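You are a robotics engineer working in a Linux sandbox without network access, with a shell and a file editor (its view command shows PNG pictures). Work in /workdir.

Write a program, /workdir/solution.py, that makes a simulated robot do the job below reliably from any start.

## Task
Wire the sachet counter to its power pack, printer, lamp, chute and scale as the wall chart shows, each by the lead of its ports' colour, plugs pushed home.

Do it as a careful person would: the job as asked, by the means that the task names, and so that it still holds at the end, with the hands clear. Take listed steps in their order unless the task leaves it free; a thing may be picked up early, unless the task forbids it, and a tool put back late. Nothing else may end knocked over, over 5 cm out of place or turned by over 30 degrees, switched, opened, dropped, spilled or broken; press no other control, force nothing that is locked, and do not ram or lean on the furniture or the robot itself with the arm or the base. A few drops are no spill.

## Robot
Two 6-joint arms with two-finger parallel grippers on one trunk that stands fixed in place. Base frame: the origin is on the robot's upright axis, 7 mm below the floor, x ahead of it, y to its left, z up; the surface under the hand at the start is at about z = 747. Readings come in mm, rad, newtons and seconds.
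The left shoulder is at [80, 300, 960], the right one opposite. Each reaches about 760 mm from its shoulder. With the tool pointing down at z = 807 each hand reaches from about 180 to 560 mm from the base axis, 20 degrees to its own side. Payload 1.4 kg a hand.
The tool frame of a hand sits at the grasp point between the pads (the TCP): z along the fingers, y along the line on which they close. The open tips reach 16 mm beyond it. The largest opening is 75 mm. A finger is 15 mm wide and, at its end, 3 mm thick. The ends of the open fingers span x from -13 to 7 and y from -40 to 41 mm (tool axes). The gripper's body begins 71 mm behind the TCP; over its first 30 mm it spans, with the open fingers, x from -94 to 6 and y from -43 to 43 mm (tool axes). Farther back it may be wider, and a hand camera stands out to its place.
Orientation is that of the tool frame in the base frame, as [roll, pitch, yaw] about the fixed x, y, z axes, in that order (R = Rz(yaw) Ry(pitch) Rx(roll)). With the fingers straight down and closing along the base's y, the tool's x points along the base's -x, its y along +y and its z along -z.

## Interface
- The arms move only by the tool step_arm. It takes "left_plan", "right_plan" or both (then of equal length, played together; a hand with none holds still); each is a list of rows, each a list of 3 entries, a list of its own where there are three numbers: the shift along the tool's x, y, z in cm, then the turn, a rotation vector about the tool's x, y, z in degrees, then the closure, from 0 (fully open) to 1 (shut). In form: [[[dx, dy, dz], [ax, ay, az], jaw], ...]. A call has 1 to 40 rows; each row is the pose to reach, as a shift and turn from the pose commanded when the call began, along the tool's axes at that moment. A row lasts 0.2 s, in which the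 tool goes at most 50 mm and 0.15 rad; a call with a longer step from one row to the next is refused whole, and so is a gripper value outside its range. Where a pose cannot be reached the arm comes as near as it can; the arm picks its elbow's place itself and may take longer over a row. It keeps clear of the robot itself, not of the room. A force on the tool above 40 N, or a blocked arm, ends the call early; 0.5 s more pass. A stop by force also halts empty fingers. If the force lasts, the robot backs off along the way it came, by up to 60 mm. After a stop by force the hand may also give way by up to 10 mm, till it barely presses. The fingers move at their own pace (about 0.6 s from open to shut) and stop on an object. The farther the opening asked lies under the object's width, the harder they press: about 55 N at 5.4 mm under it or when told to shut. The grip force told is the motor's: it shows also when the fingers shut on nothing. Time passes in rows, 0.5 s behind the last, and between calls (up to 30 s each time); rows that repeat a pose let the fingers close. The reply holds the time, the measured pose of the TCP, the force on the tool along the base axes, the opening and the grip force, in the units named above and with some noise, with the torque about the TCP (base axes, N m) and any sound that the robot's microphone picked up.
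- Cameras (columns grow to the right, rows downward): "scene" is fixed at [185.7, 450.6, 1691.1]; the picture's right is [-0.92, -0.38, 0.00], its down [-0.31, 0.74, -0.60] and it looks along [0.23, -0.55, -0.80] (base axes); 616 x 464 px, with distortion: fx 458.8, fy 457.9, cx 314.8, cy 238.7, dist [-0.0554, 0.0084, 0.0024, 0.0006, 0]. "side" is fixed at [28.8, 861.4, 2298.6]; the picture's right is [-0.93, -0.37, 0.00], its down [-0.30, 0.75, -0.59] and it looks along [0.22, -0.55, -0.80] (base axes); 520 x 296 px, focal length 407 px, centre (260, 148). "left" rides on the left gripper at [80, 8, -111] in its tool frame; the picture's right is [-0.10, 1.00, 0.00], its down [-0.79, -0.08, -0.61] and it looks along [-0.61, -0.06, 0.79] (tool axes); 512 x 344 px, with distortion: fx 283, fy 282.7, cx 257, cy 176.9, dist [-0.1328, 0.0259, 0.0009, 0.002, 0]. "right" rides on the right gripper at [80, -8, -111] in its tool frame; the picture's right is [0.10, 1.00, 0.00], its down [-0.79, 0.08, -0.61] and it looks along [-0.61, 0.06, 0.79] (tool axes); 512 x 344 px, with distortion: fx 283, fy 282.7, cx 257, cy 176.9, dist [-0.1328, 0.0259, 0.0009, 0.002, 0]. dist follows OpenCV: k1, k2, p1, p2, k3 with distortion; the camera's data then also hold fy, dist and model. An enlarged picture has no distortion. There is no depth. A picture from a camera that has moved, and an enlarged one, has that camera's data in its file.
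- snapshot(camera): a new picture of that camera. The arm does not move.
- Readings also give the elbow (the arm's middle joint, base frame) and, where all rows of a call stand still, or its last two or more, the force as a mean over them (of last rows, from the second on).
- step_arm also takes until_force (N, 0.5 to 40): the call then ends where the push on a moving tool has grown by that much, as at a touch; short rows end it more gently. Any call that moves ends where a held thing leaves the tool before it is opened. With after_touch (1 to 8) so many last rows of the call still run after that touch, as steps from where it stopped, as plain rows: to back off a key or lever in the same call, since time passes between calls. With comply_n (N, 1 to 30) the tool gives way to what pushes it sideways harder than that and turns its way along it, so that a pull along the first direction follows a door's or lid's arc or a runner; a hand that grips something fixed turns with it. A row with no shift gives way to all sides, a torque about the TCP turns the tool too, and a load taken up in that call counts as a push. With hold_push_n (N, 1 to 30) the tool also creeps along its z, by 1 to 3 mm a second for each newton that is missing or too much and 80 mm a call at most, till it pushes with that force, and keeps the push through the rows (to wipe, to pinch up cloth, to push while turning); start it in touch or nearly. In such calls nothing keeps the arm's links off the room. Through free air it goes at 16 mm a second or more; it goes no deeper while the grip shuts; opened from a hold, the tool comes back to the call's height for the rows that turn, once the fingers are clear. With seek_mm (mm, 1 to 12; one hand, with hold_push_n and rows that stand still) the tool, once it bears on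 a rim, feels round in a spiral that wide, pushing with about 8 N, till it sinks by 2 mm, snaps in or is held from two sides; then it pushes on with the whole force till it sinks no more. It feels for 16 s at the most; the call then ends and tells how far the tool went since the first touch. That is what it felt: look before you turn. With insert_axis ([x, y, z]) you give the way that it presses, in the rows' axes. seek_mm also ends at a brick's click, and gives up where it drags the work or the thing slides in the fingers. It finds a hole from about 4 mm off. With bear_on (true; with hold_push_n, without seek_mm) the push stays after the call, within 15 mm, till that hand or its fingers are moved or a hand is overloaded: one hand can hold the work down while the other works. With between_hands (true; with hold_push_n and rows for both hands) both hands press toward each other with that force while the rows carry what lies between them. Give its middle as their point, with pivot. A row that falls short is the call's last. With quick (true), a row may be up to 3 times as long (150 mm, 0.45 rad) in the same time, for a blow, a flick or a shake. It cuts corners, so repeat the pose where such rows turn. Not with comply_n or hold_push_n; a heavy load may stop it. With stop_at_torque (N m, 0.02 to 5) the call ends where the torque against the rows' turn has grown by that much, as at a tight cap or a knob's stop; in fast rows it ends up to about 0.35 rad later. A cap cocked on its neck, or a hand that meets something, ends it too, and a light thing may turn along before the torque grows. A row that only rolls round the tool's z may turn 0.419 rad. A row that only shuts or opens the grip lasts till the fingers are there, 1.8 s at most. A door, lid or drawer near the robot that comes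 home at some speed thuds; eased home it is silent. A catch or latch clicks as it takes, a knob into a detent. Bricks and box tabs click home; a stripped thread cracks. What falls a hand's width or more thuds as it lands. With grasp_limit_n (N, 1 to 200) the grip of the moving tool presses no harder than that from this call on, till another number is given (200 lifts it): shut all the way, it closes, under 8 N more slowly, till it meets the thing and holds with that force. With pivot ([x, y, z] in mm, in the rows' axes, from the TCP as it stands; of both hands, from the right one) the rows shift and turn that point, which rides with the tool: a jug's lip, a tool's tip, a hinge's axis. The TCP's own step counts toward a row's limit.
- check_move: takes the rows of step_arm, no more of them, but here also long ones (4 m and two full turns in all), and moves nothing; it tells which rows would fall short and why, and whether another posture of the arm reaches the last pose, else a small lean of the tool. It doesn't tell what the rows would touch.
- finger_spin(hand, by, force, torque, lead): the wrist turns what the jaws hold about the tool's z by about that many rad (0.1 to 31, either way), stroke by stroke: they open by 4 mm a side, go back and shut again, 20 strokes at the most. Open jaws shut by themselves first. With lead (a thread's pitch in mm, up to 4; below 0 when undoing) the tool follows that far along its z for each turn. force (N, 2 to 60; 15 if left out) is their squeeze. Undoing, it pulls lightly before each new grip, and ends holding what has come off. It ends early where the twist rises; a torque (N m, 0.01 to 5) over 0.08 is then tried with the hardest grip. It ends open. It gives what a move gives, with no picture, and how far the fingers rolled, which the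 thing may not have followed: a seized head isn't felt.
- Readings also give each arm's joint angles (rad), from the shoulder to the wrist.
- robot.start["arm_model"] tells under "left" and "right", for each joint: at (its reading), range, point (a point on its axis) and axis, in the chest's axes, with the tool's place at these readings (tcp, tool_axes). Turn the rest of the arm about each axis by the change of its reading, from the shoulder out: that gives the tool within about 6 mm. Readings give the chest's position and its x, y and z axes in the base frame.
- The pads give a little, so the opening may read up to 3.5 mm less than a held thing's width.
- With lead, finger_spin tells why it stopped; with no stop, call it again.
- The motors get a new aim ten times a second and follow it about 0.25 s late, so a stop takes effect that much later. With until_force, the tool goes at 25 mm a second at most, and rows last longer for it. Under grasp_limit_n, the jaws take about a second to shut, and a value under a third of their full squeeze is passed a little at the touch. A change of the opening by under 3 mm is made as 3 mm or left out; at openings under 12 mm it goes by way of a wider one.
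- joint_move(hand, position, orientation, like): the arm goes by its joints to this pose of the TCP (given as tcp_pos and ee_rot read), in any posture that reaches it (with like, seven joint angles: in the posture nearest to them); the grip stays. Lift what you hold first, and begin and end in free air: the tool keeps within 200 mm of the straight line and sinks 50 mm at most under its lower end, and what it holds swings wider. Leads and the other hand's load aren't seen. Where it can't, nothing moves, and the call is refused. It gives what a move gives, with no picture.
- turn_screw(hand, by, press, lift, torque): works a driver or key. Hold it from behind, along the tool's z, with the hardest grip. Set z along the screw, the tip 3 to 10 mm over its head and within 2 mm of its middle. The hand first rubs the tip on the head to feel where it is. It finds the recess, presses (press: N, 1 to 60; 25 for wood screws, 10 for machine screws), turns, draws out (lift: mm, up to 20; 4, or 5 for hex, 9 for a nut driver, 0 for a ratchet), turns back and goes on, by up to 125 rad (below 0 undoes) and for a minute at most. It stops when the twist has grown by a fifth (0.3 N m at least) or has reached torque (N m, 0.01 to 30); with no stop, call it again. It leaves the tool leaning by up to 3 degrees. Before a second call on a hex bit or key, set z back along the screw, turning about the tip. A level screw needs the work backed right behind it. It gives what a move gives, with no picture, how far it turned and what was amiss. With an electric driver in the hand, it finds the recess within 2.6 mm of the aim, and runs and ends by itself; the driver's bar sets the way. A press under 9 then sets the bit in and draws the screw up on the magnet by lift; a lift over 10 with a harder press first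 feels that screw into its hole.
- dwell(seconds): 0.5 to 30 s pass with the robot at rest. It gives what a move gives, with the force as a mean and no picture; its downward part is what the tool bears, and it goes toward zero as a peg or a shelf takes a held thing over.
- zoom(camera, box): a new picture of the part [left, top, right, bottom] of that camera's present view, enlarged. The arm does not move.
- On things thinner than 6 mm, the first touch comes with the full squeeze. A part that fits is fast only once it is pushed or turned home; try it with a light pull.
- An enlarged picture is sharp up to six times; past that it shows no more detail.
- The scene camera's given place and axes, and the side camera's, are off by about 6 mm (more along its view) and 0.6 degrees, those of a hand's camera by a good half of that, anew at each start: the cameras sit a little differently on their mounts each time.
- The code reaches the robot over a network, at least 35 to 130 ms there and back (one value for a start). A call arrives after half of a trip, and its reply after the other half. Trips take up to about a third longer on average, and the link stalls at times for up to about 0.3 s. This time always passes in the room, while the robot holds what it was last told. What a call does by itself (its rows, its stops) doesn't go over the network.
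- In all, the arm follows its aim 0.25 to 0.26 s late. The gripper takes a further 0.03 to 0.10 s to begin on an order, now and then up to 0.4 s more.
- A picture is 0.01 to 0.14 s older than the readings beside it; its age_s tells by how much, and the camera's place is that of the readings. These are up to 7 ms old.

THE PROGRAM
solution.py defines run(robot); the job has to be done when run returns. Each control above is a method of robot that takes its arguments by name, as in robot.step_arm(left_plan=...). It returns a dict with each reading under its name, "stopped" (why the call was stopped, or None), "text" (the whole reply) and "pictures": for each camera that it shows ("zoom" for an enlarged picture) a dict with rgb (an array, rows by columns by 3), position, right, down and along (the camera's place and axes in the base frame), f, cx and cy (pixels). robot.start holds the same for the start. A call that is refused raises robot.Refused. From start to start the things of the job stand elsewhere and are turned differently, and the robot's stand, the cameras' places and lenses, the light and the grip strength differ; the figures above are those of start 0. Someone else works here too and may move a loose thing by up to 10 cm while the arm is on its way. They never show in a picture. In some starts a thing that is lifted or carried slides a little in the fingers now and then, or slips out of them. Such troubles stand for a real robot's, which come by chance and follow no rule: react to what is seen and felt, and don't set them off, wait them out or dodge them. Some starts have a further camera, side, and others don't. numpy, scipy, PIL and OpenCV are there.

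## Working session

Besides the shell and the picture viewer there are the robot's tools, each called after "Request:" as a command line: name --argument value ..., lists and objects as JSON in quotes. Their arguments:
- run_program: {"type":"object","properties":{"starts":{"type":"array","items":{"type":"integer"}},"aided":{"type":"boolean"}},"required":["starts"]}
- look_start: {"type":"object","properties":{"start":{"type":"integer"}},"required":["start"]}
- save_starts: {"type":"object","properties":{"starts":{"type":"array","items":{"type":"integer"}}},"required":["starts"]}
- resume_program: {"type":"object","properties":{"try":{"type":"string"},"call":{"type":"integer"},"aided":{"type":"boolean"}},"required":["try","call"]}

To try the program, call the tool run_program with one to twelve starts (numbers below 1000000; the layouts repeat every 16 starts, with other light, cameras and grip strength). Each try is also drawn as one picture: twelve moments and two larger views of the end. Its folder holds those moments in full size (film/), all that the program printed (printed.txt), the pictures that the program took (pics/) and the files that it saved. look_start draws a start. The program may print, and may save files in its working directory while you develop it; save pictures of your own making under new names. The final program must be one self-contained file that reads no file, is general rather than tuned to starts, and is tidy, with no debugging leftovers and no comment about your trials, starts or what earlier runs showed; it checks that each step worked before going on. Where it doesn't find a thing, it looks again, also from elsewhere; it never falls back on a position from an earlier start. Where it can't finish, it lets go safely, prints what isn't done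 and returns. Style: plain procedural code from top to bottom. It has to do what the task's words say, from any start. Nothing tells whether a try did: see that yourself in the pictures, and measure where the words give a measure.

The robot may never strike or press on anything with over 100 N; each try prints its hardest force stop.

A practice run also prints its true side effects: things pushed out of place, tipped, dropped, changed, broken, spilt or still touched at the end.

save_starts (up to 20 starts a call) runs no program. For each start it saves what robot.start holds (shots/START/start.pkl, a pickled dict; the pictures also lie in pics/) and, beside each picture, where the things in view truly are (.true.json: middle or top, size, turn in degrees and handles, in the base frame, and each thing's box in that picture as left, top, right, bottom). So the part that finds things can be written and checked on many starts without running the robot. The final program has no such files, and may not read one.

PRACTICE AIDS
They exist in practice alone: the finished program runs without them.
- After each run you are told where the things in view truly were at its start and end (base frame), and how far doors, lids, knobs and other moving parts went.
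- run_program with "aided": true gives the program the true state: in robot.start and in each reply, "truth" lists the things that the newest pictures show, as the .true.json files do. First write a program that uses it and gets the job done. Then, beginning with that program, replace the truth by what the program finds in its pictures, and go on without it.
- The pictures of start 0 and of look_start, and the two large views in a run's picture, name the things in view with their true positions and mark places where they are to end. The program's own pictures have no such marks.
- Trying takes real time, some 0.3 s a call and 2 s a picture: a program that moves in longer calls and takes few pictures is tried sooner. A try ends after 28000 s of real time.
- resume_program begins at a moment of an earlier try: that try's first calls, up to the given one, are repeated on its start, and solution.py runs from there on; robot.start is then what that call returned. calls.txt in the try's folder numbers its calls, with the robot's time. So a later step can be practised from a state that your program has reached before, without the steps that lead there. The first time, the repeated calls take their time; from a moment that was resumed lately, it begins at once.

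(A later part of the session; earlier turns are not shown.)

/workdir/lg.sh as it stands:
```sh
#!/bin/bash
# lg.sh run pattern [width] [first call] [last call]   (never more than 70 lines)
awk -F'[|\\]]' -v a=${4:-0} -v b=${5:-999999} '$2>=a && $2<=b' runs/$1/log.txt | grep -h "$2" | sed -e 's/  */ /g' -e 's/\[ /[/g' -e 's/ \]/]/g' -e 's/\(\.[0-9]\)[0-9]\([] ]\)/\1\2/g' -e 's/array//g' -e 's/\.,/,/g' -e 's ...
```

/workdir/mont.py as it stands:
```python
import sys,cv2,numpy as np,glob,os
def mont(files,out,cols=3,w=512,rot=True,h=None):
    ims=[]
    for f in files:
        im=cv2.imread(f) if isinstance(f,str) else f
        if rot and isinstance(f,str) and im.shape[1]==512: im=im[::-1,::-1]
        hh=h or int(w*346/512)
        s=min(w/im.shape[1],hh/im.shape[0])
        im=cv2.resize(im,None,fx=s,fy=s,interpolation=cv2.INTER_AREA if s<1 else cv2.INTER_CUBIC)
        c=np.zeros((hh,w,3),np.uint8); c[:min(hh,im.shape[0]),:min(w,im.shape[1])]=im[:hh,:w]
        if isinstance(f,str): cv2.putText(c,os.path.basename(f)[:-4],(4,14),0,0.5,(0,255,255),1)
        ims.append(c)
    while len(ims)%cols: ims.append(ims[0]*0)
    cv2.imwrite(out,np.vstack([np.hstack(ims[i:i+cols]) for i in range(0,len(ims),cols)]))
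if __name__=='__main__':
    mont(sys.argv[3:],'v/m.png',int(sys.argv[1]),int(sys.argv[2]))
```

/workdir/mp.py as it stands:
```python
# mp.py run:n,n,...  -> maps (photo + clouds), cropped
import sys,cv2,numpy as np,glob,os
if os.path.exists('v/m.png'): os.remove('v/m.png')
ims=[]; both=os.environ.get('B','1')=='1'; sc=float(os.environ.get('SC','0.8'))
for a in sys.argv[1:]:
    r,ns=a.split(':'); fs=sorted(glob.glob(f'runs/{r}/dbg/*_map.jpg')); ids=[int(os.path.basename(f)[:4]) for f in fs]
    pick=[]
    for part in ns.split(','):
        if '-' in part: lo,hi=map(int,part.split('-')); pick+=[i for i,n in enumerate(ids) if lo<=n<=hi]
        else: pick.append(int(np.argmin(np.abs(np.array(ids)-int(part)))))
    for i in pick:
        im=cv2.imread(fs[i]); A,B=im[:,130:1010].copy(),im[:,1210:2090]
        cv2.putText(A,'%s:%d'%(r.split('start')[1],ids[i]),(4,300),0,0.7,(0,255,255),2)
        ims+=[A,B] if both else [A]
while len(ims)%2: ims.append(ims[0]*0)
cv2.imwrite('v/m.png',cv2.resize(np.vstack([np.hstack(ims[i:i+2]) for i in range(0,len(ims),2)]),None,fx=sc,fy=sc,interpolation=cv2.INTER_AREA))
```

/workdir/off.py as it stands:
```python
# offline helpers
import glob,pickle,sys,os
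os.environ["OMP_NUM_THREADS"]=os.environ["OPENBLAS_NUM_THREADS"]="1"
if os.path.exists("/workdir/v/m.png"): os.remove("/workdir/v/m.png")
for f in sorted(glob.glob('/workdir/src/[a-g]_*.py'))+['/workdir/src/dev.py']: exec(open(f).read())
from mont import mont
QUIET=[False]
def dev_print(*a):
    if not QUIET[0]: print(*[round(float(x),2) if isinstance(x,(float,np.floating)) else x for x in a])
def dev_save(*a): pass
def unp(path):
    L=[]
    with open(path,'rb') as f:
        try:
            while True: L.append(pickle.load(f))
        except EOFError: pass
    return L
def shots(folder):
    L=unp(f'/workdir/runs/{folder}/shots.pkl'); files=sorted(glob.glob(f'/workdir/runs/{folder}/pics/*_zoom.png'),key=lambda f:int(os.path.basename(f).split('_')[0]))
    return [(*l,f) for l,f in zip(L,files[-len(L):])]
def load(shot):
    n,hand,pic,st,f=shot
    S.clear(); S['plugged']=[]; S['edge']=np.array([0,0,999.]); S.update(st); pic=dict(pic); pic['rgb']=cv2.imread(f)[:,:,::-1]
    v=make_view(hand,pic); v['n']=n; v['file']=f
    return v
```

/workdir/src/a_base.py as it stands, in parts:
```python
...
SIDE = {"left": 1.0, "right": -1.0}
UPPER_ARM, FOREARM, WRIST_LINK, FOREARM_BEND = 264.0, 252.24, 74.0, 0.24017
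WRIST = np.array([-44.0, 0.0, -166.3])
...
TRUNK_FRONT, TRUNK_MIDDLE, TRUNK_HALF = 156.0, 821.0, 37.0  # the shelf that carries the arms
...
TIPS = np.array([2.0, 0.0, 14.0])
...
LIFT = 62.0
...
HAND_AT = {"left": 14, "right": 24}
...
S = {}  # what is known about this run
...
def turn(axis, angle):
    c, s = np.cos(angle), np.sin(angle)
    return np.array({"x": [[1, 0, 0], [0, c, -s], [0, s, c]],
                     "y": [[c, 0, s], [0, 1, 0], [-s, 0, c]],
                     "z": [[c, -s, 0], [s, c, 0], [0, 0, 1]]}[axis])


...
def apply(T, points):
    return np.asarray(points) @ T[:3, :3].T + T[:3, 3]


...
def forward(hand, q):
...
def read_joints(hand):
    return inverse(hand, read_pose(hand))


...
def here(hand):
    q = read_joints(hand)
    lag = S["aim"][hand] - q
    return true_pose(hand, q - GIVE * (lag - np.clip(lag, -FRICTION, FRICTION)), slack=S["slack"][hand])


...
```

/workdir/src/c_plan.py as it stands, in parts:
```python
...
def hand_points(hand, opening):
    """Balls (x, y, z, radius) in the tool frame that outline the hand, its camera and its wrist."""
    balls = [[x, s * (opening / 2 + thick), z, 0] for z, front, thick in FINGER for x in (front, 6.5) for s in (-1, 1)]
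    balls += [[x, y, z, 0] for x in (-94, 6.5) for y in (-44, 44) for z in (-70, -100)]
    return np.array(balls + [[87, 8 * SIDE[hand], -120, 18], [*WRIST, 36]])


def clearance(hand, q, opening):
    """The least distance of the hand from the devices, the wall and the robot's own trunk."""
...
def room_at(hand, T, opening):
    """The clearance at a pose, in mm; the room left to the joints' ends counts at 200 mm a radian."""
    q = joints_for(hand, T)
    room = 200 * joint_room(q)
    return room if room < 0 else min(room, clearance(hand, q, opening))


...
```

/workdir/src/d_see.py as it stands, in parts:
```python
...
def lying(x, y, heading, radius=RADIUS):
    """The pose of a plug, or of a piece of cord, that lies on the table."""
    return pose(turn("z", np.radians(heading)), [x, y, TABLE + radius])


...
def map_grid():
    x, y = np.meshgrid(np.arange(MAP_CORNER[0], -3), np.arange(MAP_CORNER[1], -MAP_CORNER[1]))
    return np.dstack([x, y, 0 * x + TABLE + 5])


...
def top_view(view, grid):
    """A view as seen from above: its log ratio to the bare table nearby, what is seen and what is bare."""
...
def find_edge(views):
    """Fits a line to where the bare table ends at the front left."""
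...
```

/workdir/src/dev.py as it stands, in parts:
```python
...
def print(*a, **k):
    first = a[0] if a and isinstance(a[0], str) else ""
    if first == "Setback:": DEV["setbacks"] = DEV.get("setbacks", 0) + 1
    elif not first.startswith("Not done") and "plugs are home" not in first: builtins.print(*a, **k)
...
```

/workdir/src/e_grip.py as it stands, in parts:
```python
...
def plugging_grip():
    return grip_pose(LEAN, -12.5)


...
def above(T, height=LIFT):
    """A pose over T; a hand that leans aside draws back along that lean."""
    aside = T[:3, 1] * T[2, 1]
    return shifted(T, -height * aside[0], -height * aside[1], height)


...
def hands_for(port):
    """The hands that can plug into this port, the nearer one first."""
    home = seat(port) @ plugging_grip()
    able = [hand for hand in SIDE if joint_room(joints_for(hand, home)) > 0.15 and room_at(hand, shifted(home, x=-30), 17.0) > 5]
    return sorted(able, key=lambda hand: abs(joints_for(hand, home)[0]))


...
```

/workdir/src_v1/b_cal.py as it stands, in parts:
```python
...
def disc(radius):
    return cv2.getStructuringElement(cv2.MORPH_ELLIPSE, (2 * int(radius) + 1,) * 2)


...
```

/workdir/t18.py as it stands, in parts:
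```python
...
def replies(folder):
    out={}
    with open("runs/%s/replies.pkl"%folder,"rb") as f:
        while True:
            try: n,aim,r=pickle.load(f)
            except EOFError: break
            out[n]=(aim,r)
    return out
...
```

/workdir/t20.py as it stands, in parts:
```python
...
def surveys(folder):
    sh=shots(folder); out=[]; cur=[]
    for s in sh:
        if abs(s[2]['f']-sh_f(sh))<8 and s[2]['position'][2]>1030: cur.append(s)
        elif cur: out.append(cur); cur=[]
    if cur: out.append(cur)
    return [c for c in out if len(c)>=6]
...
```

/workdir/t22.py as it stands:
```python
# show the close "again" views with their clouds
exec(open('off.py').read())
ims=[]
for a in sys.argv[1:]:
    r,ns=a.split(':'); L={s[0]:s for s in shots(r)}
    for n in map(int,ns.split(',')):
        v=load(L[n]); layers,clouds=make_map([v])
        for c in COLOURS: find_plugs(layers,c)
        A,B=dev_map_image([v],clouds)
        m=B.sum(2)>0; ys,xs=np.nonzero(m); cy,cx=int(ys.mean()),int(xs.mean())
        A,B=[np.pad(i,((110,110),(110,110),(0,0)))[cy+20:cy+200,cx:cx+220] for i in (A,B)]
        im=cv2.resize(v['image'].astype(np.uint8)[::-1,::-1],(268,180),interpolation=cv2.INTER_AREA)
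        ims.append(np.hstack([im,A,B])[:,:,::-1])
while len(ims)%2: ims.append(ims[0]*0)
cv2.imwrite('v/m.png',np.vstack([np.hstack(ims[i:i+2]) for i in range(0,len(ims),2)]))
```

```bash
cd /workdir && B=0 SC=0.7 python3 mp.py 022_start3:197,317,351,388,494,614,649,676,795,1069,1242,1285 022_start2:180,238,1057,1094,1136,1170; python3 - <<'EOF'
import os,shutil
shutil.copy('v/m.png','v/a.png')
exec(open('off.py').read())
for r,lo,hi,h in (('022_start3',1253,1262,'left'),('022_start4',876,884,'right')):
    sh=[s for s in shots(r) if s[0]<lo][-1]; load(sh)
    for n,a,rep in unp(f'runs/{r}/replies.pkl'):
        if lo<=n<=hi:
            S['reply']=rep; S['aim']=a; T=here(h)
            print(n,apply(T,TIPS).round(),rep[h+'_wrist_force'],rep[h+'_width'],read_joints(h), round(clearance(h,read_joints(h),17)))
EOF
for s in 2 3; do ./lg.sh 022_start$s "seated" 30 | tr '\n' ';'; done
```

```text
1253 [-140.   20.  -34.] [-0.9, 1.8, 3.3] 15.0 [ 0.7   0.56  2.13  0.03  1.26 -0.59] 68
1254 [-141.   20.  -34.] [-0.2, 0.2, 4.3] 15.0 [ 0.7   0.56  2.13  0.03  1.26 -0.59] 69
1255 [-142.   20.  -34.] [-1.7, 2.0, 6.9] 1.4 [ 0.7   0.56  2.13  0.03  1.26 -0.59] 69
1256 [-142.   22.   19.] [0.1, -0.8, -1.8] 1.0 [ 0.7   0.4   2.08  0.24  1.27 -0.59] 70
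1258 [-217.  213.   28.] [0.5, -1.7, -0.1] 1.0 [ 0.2  -0.16  2.68  0.38  1.13 -1.08] 43
1259 [-219.  213.  -18.] [0.3, -1.0, 1.0] 1.0 [ 0.2   0.06  2.77  0.08  1.12 -1.08] 41
1260 [-219.  213.  -32.] [-0.5, 1.0, 4.6] 1.0 [ 0.2   0.15  2.77  0.    1.12 -1.08] 41
1261 [-220.  213.  -33.] [0.5, 1.5, 5.1] 1.0 [ 0.2   0.15  2.77  0.    1.12 -1.08] 41
1262 [-220.  213.  -33.] [0.2, 1.3, 5.1] 1.0 [ 0.2   0.15  2.77  0.    1.12 -1.08] 41
876 [-287. -282.  -34.] [0.4, -2.8, 14.2] 25.2 [0.19 0.18 2.78 0.23 1.55 1.7 ] 25
877 [-288. -282.  -34.] [0.2, -6.9, 24.7] 24.9 [0.2  0.17 2.78 0.23 1.56 1.7 ] 25
878 [-290. -282.  -33.] [-1.6, -3.2, 17.6] 12.0 [0.2  0.17 2.78 0.24 1.56 1.71] 23
879 [-292. -280.   19.] [1.2, -0.7, -2.6] 11.7 [ 0.21 -0.12  2.71  0.59  1.56  1.71] 21
881 [-209. -207.   25.] [-1.0, -1.5, -0.9] 11.7 [0.43 0.23 2.3  0.64 1.56 1.76] 94
882 [-209. -206.  -21.] [-0.5, -0.2, 0.7] 11.7 [0.43 0.38 2.34 0.45 1.56 1.76] 95
883 [-212. -207.  -34.] [-0.3, 0.5, 0.0] 11.7 [0.43 0.44 2.34 0.41 1.56 1.76] 95
884 [-212. -207.  -35.] [-0.3, -0.2, 0.3] 11.7 [0.43 0.44 2.34 0.41 1.56 1.76] 95
[504] seated 6 2.4 [1.31, 1.37;[528] seated 6 1.8 [1.45, 1.45;[555] seated 6 1.6 [1.39, 1.38;[715] seated 6 1.0 [1.42, 1.41;[1136] seated 6 1.1 [1.34, 1.3;[1339] seated 9 1.6 [1.17, 1.1;[1343] seated 8 0.7 [1.46, 1.4;[1347] seated 7 1.0 [1.44, 1.4;[1351] seated 4 1.9 [1.03, 1.0;[1378] seated 4 1.4 [1.05, 1.1;[1386] seated 3 0.4 [1.29, 1.3;[1390] seated 2 0.8 [1.51, 1.5;[1398] seated 1 1.5 [1.23, 1.2;[1402] seated 0 -0.4 [1.05, 1.;[1406] seated 6 0.9 [1.41, 1.4;[1410] seated 5 -0.0 [1.15, 1.;[1323] seated 9 1.3 [1.13, 1.2;[1327] seated 8 0.4 [1.57, 1.5;[1331] seated 7 1.6 [1.44, 1.4;[1335] seated 4 1.4 [1.07, 1.1;[1339] seated 3 0.4 [1.26, 1.2;[1343] seated 2 0.7 [1.35, 1.3;[1351] seated 1 1.3 [1.35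, 1.3;[1355] seated 0 0.5 [1.27, 1.2;[1359] seated 6 1.2 [1.54, 1.5;[1363] seated 5 0.9 [1.34, 1.3;
```

View /workdir/v/a.png

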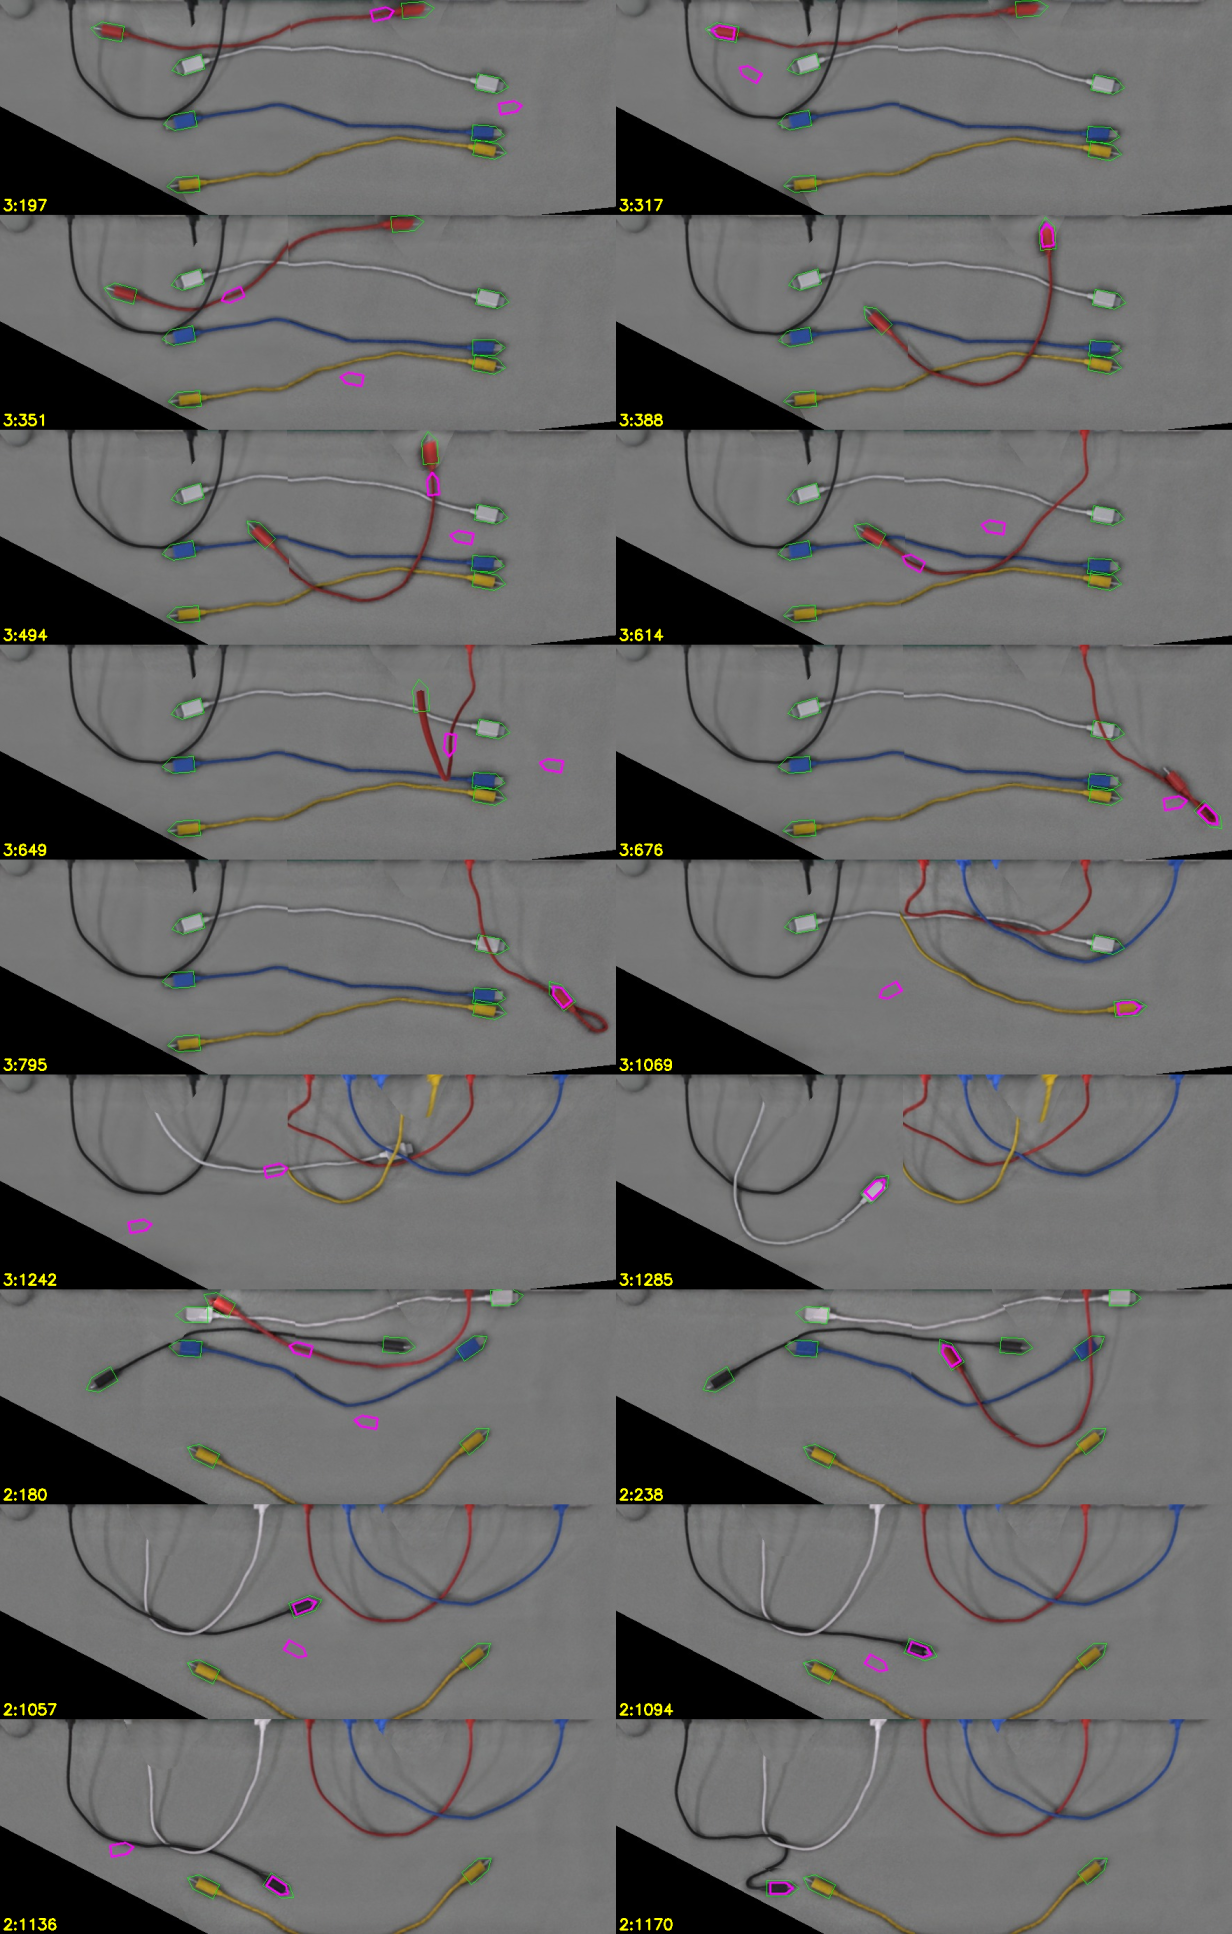

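```bash
cd /workdir && cat > t30.py <<'EOF'
exec(open('off.py').read())
for r in ('022_start4',):
    load(shots(r)[150]); print(r,S['cal'][:4],[hands_for(p) for p in range(10)])
    for hand in SIDE:
        for x in (-60,-110,-160,-210,-260):
            row=[]
            for y in (300,200,100,0,-100,-200,-300):
                ok=[h for h in range(-180,180,5) if min(room_at(hand,above(lying(x,y,h)@plugging_grip(),z),29) for z in (0,LIFT))>5]
                seg=np.split(ok,np.nonzero(np.diff(ok)>5)[0]+1) if ok else []
                row.append(','.join('%d..%d'%(s[0],s[-1]) for s in seg).ljust(20))
            print(hand[0],x,''.join(row))
EOF
python3 t30.py; python3 t22.py 022_start1:185,213,437 022_start2:184,244 022_start3:392 | grep -v black
```

```text
022_start4 [  0.07 489.8   83.7  769.59] [['left'], ['left', 'right'], ['left', 'right'], ['left', 'right'], ['right', 'left'], ['left'], ['left'], ['right', 'left'], ['right'], ['right']]
l -60 -60..60             -60..60             -65..70             -70..60             -75..45             -75..15             -80..-30            
l -110 -80..90             -90..85             -90..65             -95..55             -100..50            -105..20            -105..-20           
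l -160 -75..-35,35..100    -100..-30,30..80    -120..-25,25..60    -135..-15,15..50    -140..40            -145..25            -120..-15           
l -210 -70..-65,60..100    -95..-60,55..70     -125..-55           -145..-55           -155..-50           -155..-45           -130..-40           
l -260 85..95              -95..-90            -130..-80           -150..-75           -160..-70           -165..-70           -140..-65           
r -60                                         -5..75              -40..70             -65..65             -65..65             -60..60             
r -110                     30..85              -15..105            -45..100            -60..95             -70..90             -85..90             
r -160                     25..105             20..135             -50..-25,10..135    -55..135            -65..120            -80..100            
r -210                     50..120             50..145             45..150             40..140             -60..-50,35..120    -75..-45,30..100    
r -260                     80..130             75..155             70..155             65..145             60..125             -70..-70,55..95     
  plug white [-89. 153.] 35 0.72
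  plug red [-70.  71.] 60 0.98
  plug blue [-24. 110.] 80 0.92Traceback (most recent call last):
  File "/workdir/t22.py", line 7, in <module>
    v=load(L[n]); layers,clouds=make_map([v])
           ~^^^
KeyError: 213
```

```bash
cd /workdir && for s in 1 2 3; do ./lg.sh 022_start$s "TROUBLE.*\(way of\|moved\)" 6 | tr -d '\n'; echo; done; sed -i 's/for c in COLOURS: find_plugs(layers,c)/QUIET[0]=True; P=[p for c in COLOURS for p in find_plugs(layers,c)]/; s/dev_map_image(\[v\],clouds)/dev_map_image([v],clouds,P)/' t22.py
```

```text
[185] [214] [243] [439] [771] 
[183] [244] [272] [300] 
[391] [418] [445] [472] [654] [681] [709] [738] 
```

```bash
cd /workdir && python3 t22.py 022_start1:185,214,243,439 022_start2:183,244 022_start3:391,201,232,262 2>&1 | tail -3; ./lg.sh 022_start3 "again\|down\|shut" 100 197 300
```

```text
    v=load(L[n]); layers,clouds=make_map([v])
           ~^^^
KeyError: 201
[200] again [-9.1 2.1 2.1] 27.76
[205] down [0.1 0.8 0.6 -4.3 -0.1 -0.2]
[206] shut 0.0 0.51
[231] again [-3.0 1.3 0.8] 24.44
[235] down [0.1 0.9 0.0 -3.5 0.3 -1.2]
[236] shut 0.0 1.51
[261] again [0.3 4.0 -1.8] 21.91
[266] down [0.3 1.3 0.3 -2.9 -0.3 0.1]
[267] shut 0.0 0.24
[295] again [-12.3 2.9 -5.2] 34.86
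```

```bash
cd /workdir && python3 t22.py 022_start1:185,214,243,439 022_start2:183,244 022_start3:391,200,231,261 2>&1 | tail -3;  ./lg.sh 022_start3 "MOVE" 130 197 300
```

```text
[197] MOVE right red 8 behind 45.0 [([-24, -133, -76.]), ([-158, -316, -80.])] grip [-0. 0.4 -0.9] 74
[228] MOVE left red 8 behind 90.0 [([-26, -88, -87.]), ([-199, -52, -40.])] grip [0. 0.4 -0.9] 56
[258] MOVE right red 8 behind 135.0 [([-30, -42, -86.]), ([-178, 82, -60.])] grip [-0. 0.4 -0.9] 68
[289] MOVE right red 8 behind 45.0 [([-21, -133, -75.]), ([-92, -246, -60.])] grip [-0. 0.4 -0.9] 74
```

View /workdir/v/m.png

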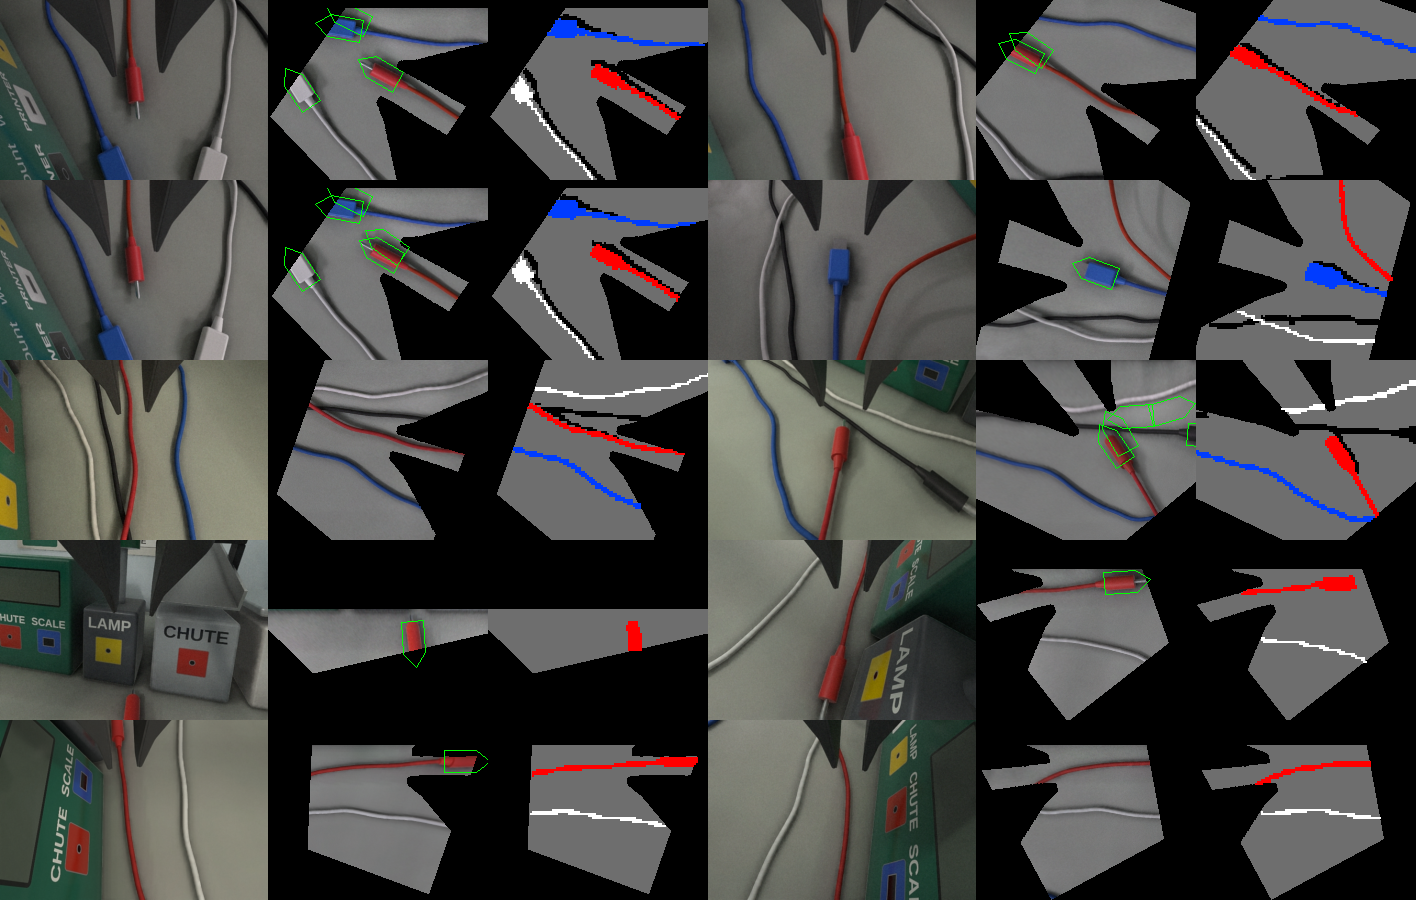

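```bash
cd /workdir && cat > tr.py <<'EOF'
# tr.py run hand lo hi : tips, force, width, joints, clearance
exec(open('off.py').read())
a=sys.argv[1:]
for r,h,lo,hi in zip(a[::4],a[1::4],map(int,a[2::4]),map(int,a[3::4])):
    load([s for s in shots(r) if s[0]<lo][-1])
    for n,aim,rep in unp(f'runs/{r}/replies.pkl'):
        if lo<=n<=hi:
            S['reply']=rep; S['aim']=aim; T=here(h)
            print(n,apply(T,TIPS).round(1),(turn('z',-S['cal'][0])@rep[h+'_wrist_force']).round(),rep[h+'_width'],read_joints(h) if os.environ.get('Q') else '', round(clearance(h,read_joints(h),rep[h+'_width'])), round(clearance(h,aim[h],rep[h+'_width'])))
EOF
python3 tr.py 022_start3 right 199 206 022_start3 left 230 236; Q=1 python3 tr.py 022_start0 right 1140 1145 022_start0 right 1171 1176 022_start0 right 1389 1395; grep -h "  down" runs/022_start*/log.txt | sed 's/.*down//; s/[][]//g' | python3 -c "
import sys,numpy as np
a=np.loadtxt(sys.stdin); print(len(a),a.mean(0).round(1),a.std(0).round(1),np.percentile(np.hypot(a[:,3],a[:,4]),[50,90,98]).round(1))"
```

```text
199 [ -44.3 -137.4   33. ] [0. 0. 0.] 15.0  29 31
201 [ -32.6 -132.5  -20.4] [ 0. -1.  1.] 15.0  15 14
202 [ -28.8 -131.4  -18.6] [-0. -0.  0.] 15.0  13 11
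203 [ -27.  -131.9  -32.1] [-1. -1.  1.] 15.0  9 4
204 [ -24.5 -132.6  -32.4] [-1. -1.  0.] 15.0  6 4
205 [ -27.9 -132.7  -34.6] [-1. -1.  5.] 15.0  6 10
206 [ -25.6 -132.2  -34.5] [-1. -1.  4.] 0.0  4 10
230 [-49.1 -90.3  33.3] [ 2. -2.  1.] 15.0  32 34
232 [-36.3 -80.6 -18.2] [ 2. -3.  0.] 15.0  22 22
233 [-32.5 -84.9 -16.2] [-2.  4.  0.] 15.0  18 16
234 [-27.4 -84.  -30.8] [-3.  5.  1.] 15.0  13 12
235 [-30.6 -84.9 -35.6] [-1.  2.  6.] 15.0  16 23
236 [-31.9 -83.9 -39.2] [-2.  2.  6.] 0.0  18 23
1140 [-126.7 -319.1  262.5] [-1.  0. -1.] 0.0 [-0.24 -0.38  1.82  1.3   1.48 -0.21] 106 104
1142 [-209.4 -327.6   34.8] [-0. -0.  1.] 25.1 [-0.06  0.13  2.41  1.02  1.49 -1.34] 27 27
1144 [-212.9 -327.    16.5] [-2. -0.  0.] 25.1 [-0.05  0.17  2.46  0.93  1.49 -1.34] 21 7
1145 [-215.5 -326.9   15.2] [ 0. -1.  1.] 25.1 [-0.05  0.17  2.46  0.93  1.49 -1.34] 21 21
1171 [-127.  -318.9  260.3] [-0.  1.  0.] 0.0 [-0.23 -0.38  1.83  1.29  1.48 -0.21] 107 104
1173 [-215.5 -282.3   29.4] [ 0. -0.  0.] 15.0 [ 0.22 -0.02  2.53  0.86  1.48 -1.06] 26 23
1175 [-223.9 -286.6   -7.6] [0. 1. 0.] 15.0 [ 0.22  0.1   2.62  0.66  1.48 -1.05] 11 6
1176 [-224.7 -287.1   -8. ] [ 0.  1. -0.] 15.0 [ 0.22  0.1   2.63  0.66  1.48 -1.05] 11 11
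1389 [-128.4 -320.   261.9] [ 0.  2. -1.] 0.0 [-0.24 -0.38  1.83  1.3   1.48 -0.21] 108 104
1391 [-153.6 -286.    73.8] [-0. -1.  1.] 29.1 [-0.34 -0.09  2.39  0.98  1.5   1.5 ] 45 45
1392 [-158.9 -279.9   33.4] [ 1. -0.  1.] 29.1 [-0.29  0.02  2.47  0.89  1.51  1.91] 31 26
1394 [-171.4 -278.4    0.6] [0. 1. 1.] 29.1 [-0.27  0.11  2.56  0.72  1.52  1.88] 12 7
1395 [-173.6 -278.    -1.1] [0. 0. 0.] 29.1 [-0.27  0.11  2.57  0.72  1.52  1.87] 12 12
136 [ 0.   0.3 -0.  -0.9 -0.   0.7] [0.5 0.5 0.2 1.4 1.5 1.4] [1.7 3.3 5. ]
```

```bash
cd /workdir && cat > t31.py <<'EOF'
exec(open('off.py').read())
def parts(hand,q,opening):
    balls = hand_points(hand, opening)
    T = forward(hand, q)
    link = turn("z", -SIDE[hand] * q[0]) @ turn("y", q[1] + q[2] + q[3])
    motors = apply(T, WRIST) + np.array([[-62, 0, 0], [0, 0, -WRIST_LINK]]) @ link.T
    points, radius = np.r_[apply(T, balls[:, :3]), motors], np.r_[balls[:, 3], 36, 42]
    trunk = np.maximum(points[:, 0] - TRUNK_FRONT, np.abs(points[:, 2] - TRUNK_MIDDLE) - TRUNK_HALF)-radius
    shoulder = np.maximum(np.hypot(points[:, 0] - 60, np.abs(points[:, 1]) - 300) - 46, points[:, 2] - 1000)-radius
    return [(n,int(np.argmin(d)),round(d.min()),points[np.argmin(d)].round()) for n,d in (('trunk',trunk),('sh',shoulder))]
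r='022_start0'; load(shots(r)[200]); h='right'; off=S['cal'][24:30]; print(off)
for n,aim,rep in unp(f'runs/{r}/replies.pkl'):
    if n in (1144,1175,1394):
        S['reply']=rep; print(n,parts(h,read_joints(h)+off,25),parts(h,read_joints(h),25))
for s in range(6):
    r='022_start%d'%s; load(shots(r)[200]); L=[]
    for n,aim,rep in unp(f'runs/{r}/replies.pkl'):
        S['reply']=rep
        for h in SIDE:
            p=parts(h,aim[h]+S['cal'][HAND_AT[h]:][:6],25); p2=parts(h,aim[h],25)
            L.append((p[0][2],p2[0][2],n,h,p[0][1],p[0][3]))
    L.sort(key=lambda l:l[0]); print(r,L[:1]);L.sort(key=lambda l:l[1]); print(r,L[:1])
EOF
python3 t31.py; grep -h "check" runs/022_start[034]/log.txt | grep "fall short" | cut -c1-250 | head -12
```

```text
[-0.   -0.01 -0.   -0.04 -0.02 -0.01]
1144 [('trunk', 3, 21, array([ 177., -334.,  804.])), ('sh', 3, 76, array([ 177., -334.,  804.]))] [('trunk', 3, 9, array([ 165., -336.,  809.])), ('sh', 3, 64, array([ 165., -336.,  809.]))]
1175 [('trunk', 15, 10, array([ 166., -289.,  848.])), ('sh', 15, 61, array([ 166., -289.,  848.]))] [('trunk', 15, 1, array([ 157., -292.,  851.])), ('sh', 15, 51, array([ 157., -292.,  851.]))]
1394 [('trunk', 12, 14, array([ 170., -361.,  856.])), ('sh', 12, 80, array([ 170., -361.,  856.]))] [('trunk', 12, 5, array([ 161., -359.,  859.])), ('sh', 12, 71, array([ 161., -359.,  859.]))]
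022_start0 [(5, -4, 1175, 'right', 15, array([ 161., -290.,  836.]))]
022_start0 [(5, -4, 1175, 'right', 15, array([ 161., -290.,  836.]))]
022_start1 [(28, 30, 596, 'right', 28, array([ 202., -129.,  779.]))]
022_start1 [(28, 30, 596, 'right', 28, array([ 202., -129.,  779.]))]
022_start2 [(5, 13, 1233, 'right', 28, array([179., -42., 784.]))]
022_start2 [(5, 13, 1233, 'right', 28, array([179., -42., 784.]))]
022_start3 [(10, 23, 1035, 'right', 22, array([166., 146., 858.]))]
022_start3 [(17, 11, 1299, 'left', 28, array([191., 174., 783.]))]
022_start4 [(6, 4, 1307, 'left', 28, array([180.,  21., 778.]))]
022_start4 [(6, 4, 1307, 'left', 28, array([180.,  21., 778.]))]
022_start5 [(14, 13, 690, 'right', 26, array([ 170., -318.,  838.]))]
022_start5 [(14, 13, 690, 'right', 26, array([ 170., -318.,  838.]))]
[76.8|82]    check right hand would fall short: row 2, 3, 4, 5, 6, 7, 8, 9, 10 (row 2: the arm would meet the robot's body; short by 22.0 mm and 0.052 rad; another posture of the arm reaches the last pose) [16, 16, 17, 18, 20, 23, 42, 66, 89, 102]
[1537.2|1433]    check right hand would fall short: row 33 (row 33: joint 4 at its end (1 is at the shoulder); short by 12.0 mm and 5.533 rad; another posture of the arm reaches the last pose) [9, 8, 9, 10, 11, 14, 17, 21, 25, 30, 36, 42, 50, 57, 66,
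[1537.2|1434]    check right hand would fall short: row 33 (row 33: joint 4 at its end (1 is at the shoulder); short by 13.0 mm and 5.55 rad; another posture of the arm reaches the last pose) [9, 8, 9, 10, 11, 14, 17, 21, 25, 30, 36, 43, 50, 58, 66, 
[1537.2|1435]    check right hand would fall short: row 33 (row 33: joint 4 at its end (1 is at the shoulder); short by 12.0 mm and 5.533 rad; another posture of the arm reaches the last pose) [12, 15, 19, 23, 28, 33, 39, 46, 51, 50, 48, 46, 44, 44, 
[1537.2|1436]    check right hand would fall short: row 33 (row 33: joint 4 at its end (1 is at the shoulder); short by 12.0 mm and 5.55 rad; another posture of the arm reaches the last pose) [12, 15, 19, 23, 28, 33, 39, 46, 53, 51, 49, 47, 46, 45, 4
[1537.2|1437]    check right hand would fall short: row 15, 16, 33 (row 15: the arm would meet the robot's body; short by 13.0 mm and 0.105 rad; another posture of the arm reaches the last pose) [15, 22, 28, 36, 44, 47, 40, 34, 31, 26, 22, 19, 16, 14
[1537.2|1438]    check right hand would fall short: row 33 (row 33: joint 4 at its end (1 is at the shoulder); short by 14.0 mm and 5.585 rad; another posture of the arm reaches the last pose) [9, 8, 9, 10, 12, 14, 17, 21, 25, 31, 36, 43, 50, 58, 66,
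[1153.8|1082]    check right hand would fall short: row 32, 33, 34, 35, 36 (row 32: joint 6 at its end (1 is at the shoulder); short by 7.0 mm and 3.194 rad; another posture of the arm reaches the last pose) [94, 86, 78, 71, 65, 59, 56, 56, 56, 56, 5
[1153.8|1083]    check right hand would fall short: row 32, 33, 34, 35, 36 (row 32: joint 6 at its end (1 is at the shoulder); short by 9.0 mm and 3.124 rad; another posture of the arm reaches the last pose) [97, 91, 86, 81, 77, 72, 66, 60, 55, 51, 4
[1153.8|1084]    check right hand would fall short: row 32, 33, 34, 35, 36 (row 32: joint 6 at its end (1 is at the shoulder); short by 7.0 mm and 3.194 rad; another posture of the arm reaches the last pose) [94, 86, 78, 71, 71, 74, 76, 77, 74, 71, 6
[1153.8|1085]    check right hand would fall short: row 32, 33, 34, 35, 36 (row 32: joint 6 at its end (1 is at the shoulder); short by 6.0 mm and 3.229 rad; another posture of the arm reaches the last pose) [91, 80, 69, 59, 56, 56, 56, 56, 56, 56, 5
[1153.8|1086]    check right hand would fall short: row 32, 33, 34, 35, 36 (row 32: joint 6 at its end (1 is at the shoulder); short by 6.0 mm and 3.229 rad; another posture of the arm reaches the last pose) [91, 80, 69, 68, 71, 74, 76, 79, 81, 83, 8
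```

```bash
cd /workdir && cat t20.py | head -12; cat > t32.py <<'EOF'
from t20 import *
QUIET[0]=True
rows=[]
for a in sys.argv[1:]:
    folder,n=a.split(':'); sv=min(surveys(folder),key=lambda s:abs(s[-1][0]-int(n))); views=[load(s) for s in sv]
    if S['edge'][2]>900: find_edge(views)
    grid=map_grid(); out=np.zeros(grid.shape[:2]+(4,)); best=np.zeros(grid.shape[:2])
    for v in views:
        shade,ground,seen,_=top_view(v,grid); grey=shade.mean(2)
        ridge=grey-cv2.morphologyEx(np.where(seen,grey,3),cv2.MORPH_OPEN,disc(4))
        r,g,b=rgb=np.moveaxis(shade-ground,-1,0)
        w=np.minimum(cv2.distanceTransform(np.uint8(seen),cv2.DIST_L2,3),30)/np.linalg.norm(grid-v['camera'][:3,3],axis=2)**2
        out[w>best]=np.dstack([rgb.mean(0),ridge,cv2.blur((r+b)/2-g,(3,3))*4,cv2.blur(b-r,(3,3))*3])[w>best]; best=np.maximum(best,w)
    im=[np.clip(100+out[...,k]*400,0,255).T[::-1,::-1][:220,200:800] for k in range(3)]
    rows.append(np.hstack(im))
cv2.imwrite('v/m.png',cv2.resize(np.vstack(rows),None,fx=0.85,fy=0.85,interpolation=cv2.INTER_AREA))
EOF
python3 t32.py 022_start4:101 022_start4:496 022_start3:1069 022_start2:238 022_start0:490
```

```text
from off import *
import time
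def surveys(folder):
    sh=shots(folder); out=[]; cur=[]
    for s in sh:
        if abs(s[2]['f']-sh_f(sh))<8 and s[2]['position'][2]>1030: cur.append(s)
        elif cur: out.append(cur); cur=[]
    if cur: out.append(cur)
    return [c for c in out if len(c)>=6]
def sh_f(sh):
    fs=[round(s[2]['f']) for s in sh if s[2]['position'][2]>1030 and s[0]>60]
    return max(set(fs),key=fs.count)[ WARN:0@6.397] global loadsave.cpp:1063 imwrite_ Unsupported depth image for selected encoder is fallbacked to CV_8U.
```

View /workdir/v/m.png

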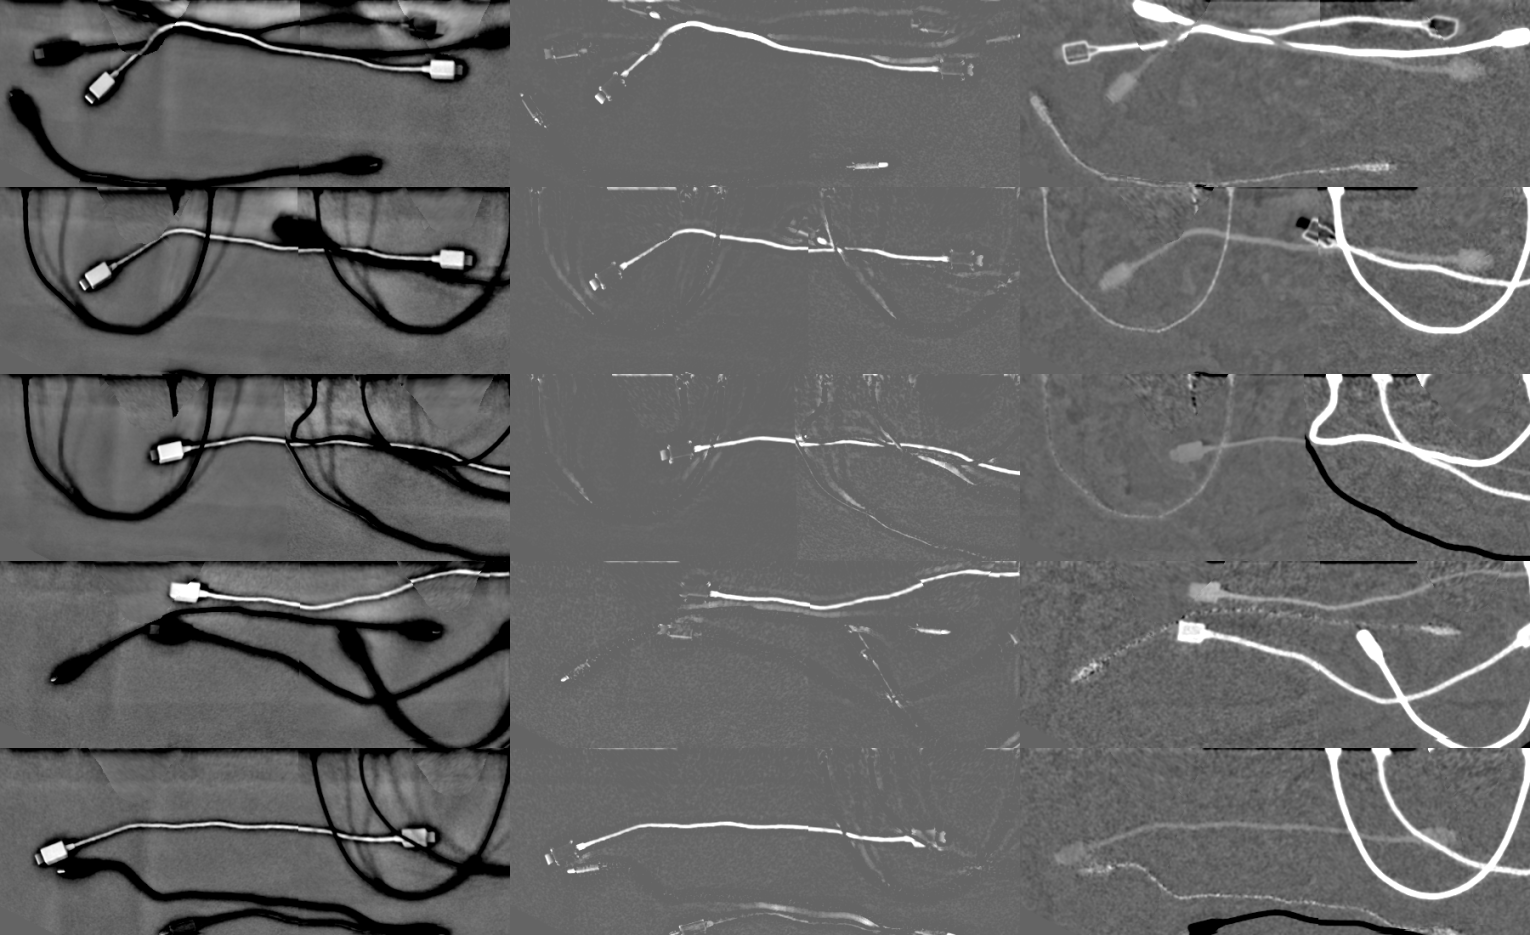

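```bash
cd /workdir && cat > t33.py <<'EOF'
import json,glob,cv2,numpy as np
out=[]
for d in sorted(glob.glob('shots/*'),key=lambda d:int(d.split('/')[1])):
    vals=[]
    for f in glob.glob(d+'/pics/*.true.json'):
        if 'side' in f: continue
        t=json.load(open(f)); t=t if isinstance(t,list) else t.get('things',t)
        im=np.log(cv2.imread(f.replace('.true.json','.png'))[:,:,::-1]+4.0)
        for o in t:
            if o['name']=='white plug' and o.get('box'):
                l,tp,r,b=map(int,o['box']); p=im[max(tp,0):b+1,max(l,0):r+1].reshape(-1,3); q=im[max(tp-10,0):b+11,max(l-10,0):r+11].reshape(-1,3)
                if len(p)<60: continue
                p=p[np.argsort(-p.min(1))[:len(p)//5]].mean(0)-np.median(q,axis=0)
                vals.append((round(p.mean(),2),round((p[0]+p[2])/2-p[1],3)))
    out.append((d.split('/')[1],[float(x) for x in max(vals)] if vals else None))
print(out)
EOF
python3 t33.py; ./lg.sh 022_start2 "push\|>>\|seated\|touch\|ease" 90 480 530; ./lg.sh 022_start0 "shut" 30 660 870 | tr '\n' ' '; for s in 0 3 4; do grep -B4 "askew" runs/022_start$s/log.txt | grep "held\|fit" | cut -c1-120; done
```

```text
[('0', [0.48, 0.014]), ('1', [0.46, 0.028]), ('2', [0.56, 0.027]), ('3', [0.41, 0.015]), ('4', [0.59, -0.007]), ('5', [0.66, 0.016]), ('6', [0.63, 0.009]), ('7', [0.45, 0.028]), ('8', [0.62, 0.034]), ('9', [0.45, 0.013]), ('10', [0.5, 0.033]), ('11', [0.37, 0.007]), ('12', [0.5, 0.016]), ('13', [0.56, 0.036]), ('14', [0.53, 0.012]), ('15', [0.58, 0.021]), ('100', [0.53, 0.021]), ('101', [0.56, 0.03]), ('102', [0.48, 0.008]), ('103', [0.52, 0.019]), ('104', [0.58, -0.012]), ('105', [0.65, 0.014]), ('106', [0.5, 0.026]), ('107', [0.41, 0.01]), ('108', [0.54, 0.023]), ('109', [0.38, 0.041]), ('110', [0.49, 0.027]), ('111', [0.37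, 0.029]), ('112', [0.51, 0.012]), ('113', [0.61, 0.016]), ('114', [0.72, 0.033]), ('115', [0.49, 0.031])]
[504] seated 6 2.4 [1.31, 1.37, 1.36, 1.2]
[512] push 5 [6.7 0.2 -0.5] [-4.4 -0.0 -1.5] [0.2 0.3 0.1]
[513] push 9 [7.0 0.4 -0.3] [-10.1 0.8 0.2] [0.1 0.2 0.1]
[514] push 13 [7. 0.7 -0.6] [-14.0 1.3 0.9] [0.1 0.1 0.1]
[515] push 17 [7.2 0.7 -0.7] [-16.8 0.5 0.1] [0.1 0.2 0.1]
[516] push 21 [7.2 0.6 -1.0] [-20.4 1.7 1.7] [0.0 0.3 0.0]
[517] push 22 [8.2 0.6 -0.8] [-25.4 0.7 5.8] [0.3 1.2 0.1]
[518] push 27 [9.3 0.5 -1.2] [-32.0 0.8 10.1] [0.8 2.6 0.0]
[519] ease 13.0 25.0 [9.7 0.9 -0.8] [0.9 2.9 0.1]
[520] ease 5.0 20.0 [9.2 1.1 -0.7] [0.8 3.0 0.0]
[521] ease -3.0 4.2 [9.5 1.0 0.0] [0.3 1.6 0.0]
[522] ease -5.1 -2.0 [8.7 -0.0 -0.] [-0.3 -0.4 -0.1]
[528] seated 6 1.8 [1.45, 1.45, 1.42, 1.1]
[671] shut 12.3 -1.33 [704] shut 12.2 1.66 [736] shut 12.2 -0.26 [767] shut 18.4 0.69 [801] shut 12.2 1.57 [836] shut 20.5 1.8 [867] shut 19.9 1.98 [1387.1|1292]   fit yellow [ 0.06 -5.54 -0.29 -0.27 -0.29  2.85] 1.15
[1387.1|1292]   held [ 0.06 -5.51 -0.29  4.3  -0.29  2.85] 12.0
[860.9|815]   fit red [-0.4  -3.57  0.37 -1.    0.1   2.51] 1.13
[860.9|815]   held [-0.4  -3.55  0.36  1.32  0.1   2.51] 11.9
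[819.2|741]   fit blue [ 0.56 -5.06  0.08  0.84  1.    3.07] 0.89
[819.2|741]   held [ 0.56 -5.04  0.08  4.56  1.    3.07] 16.2
```

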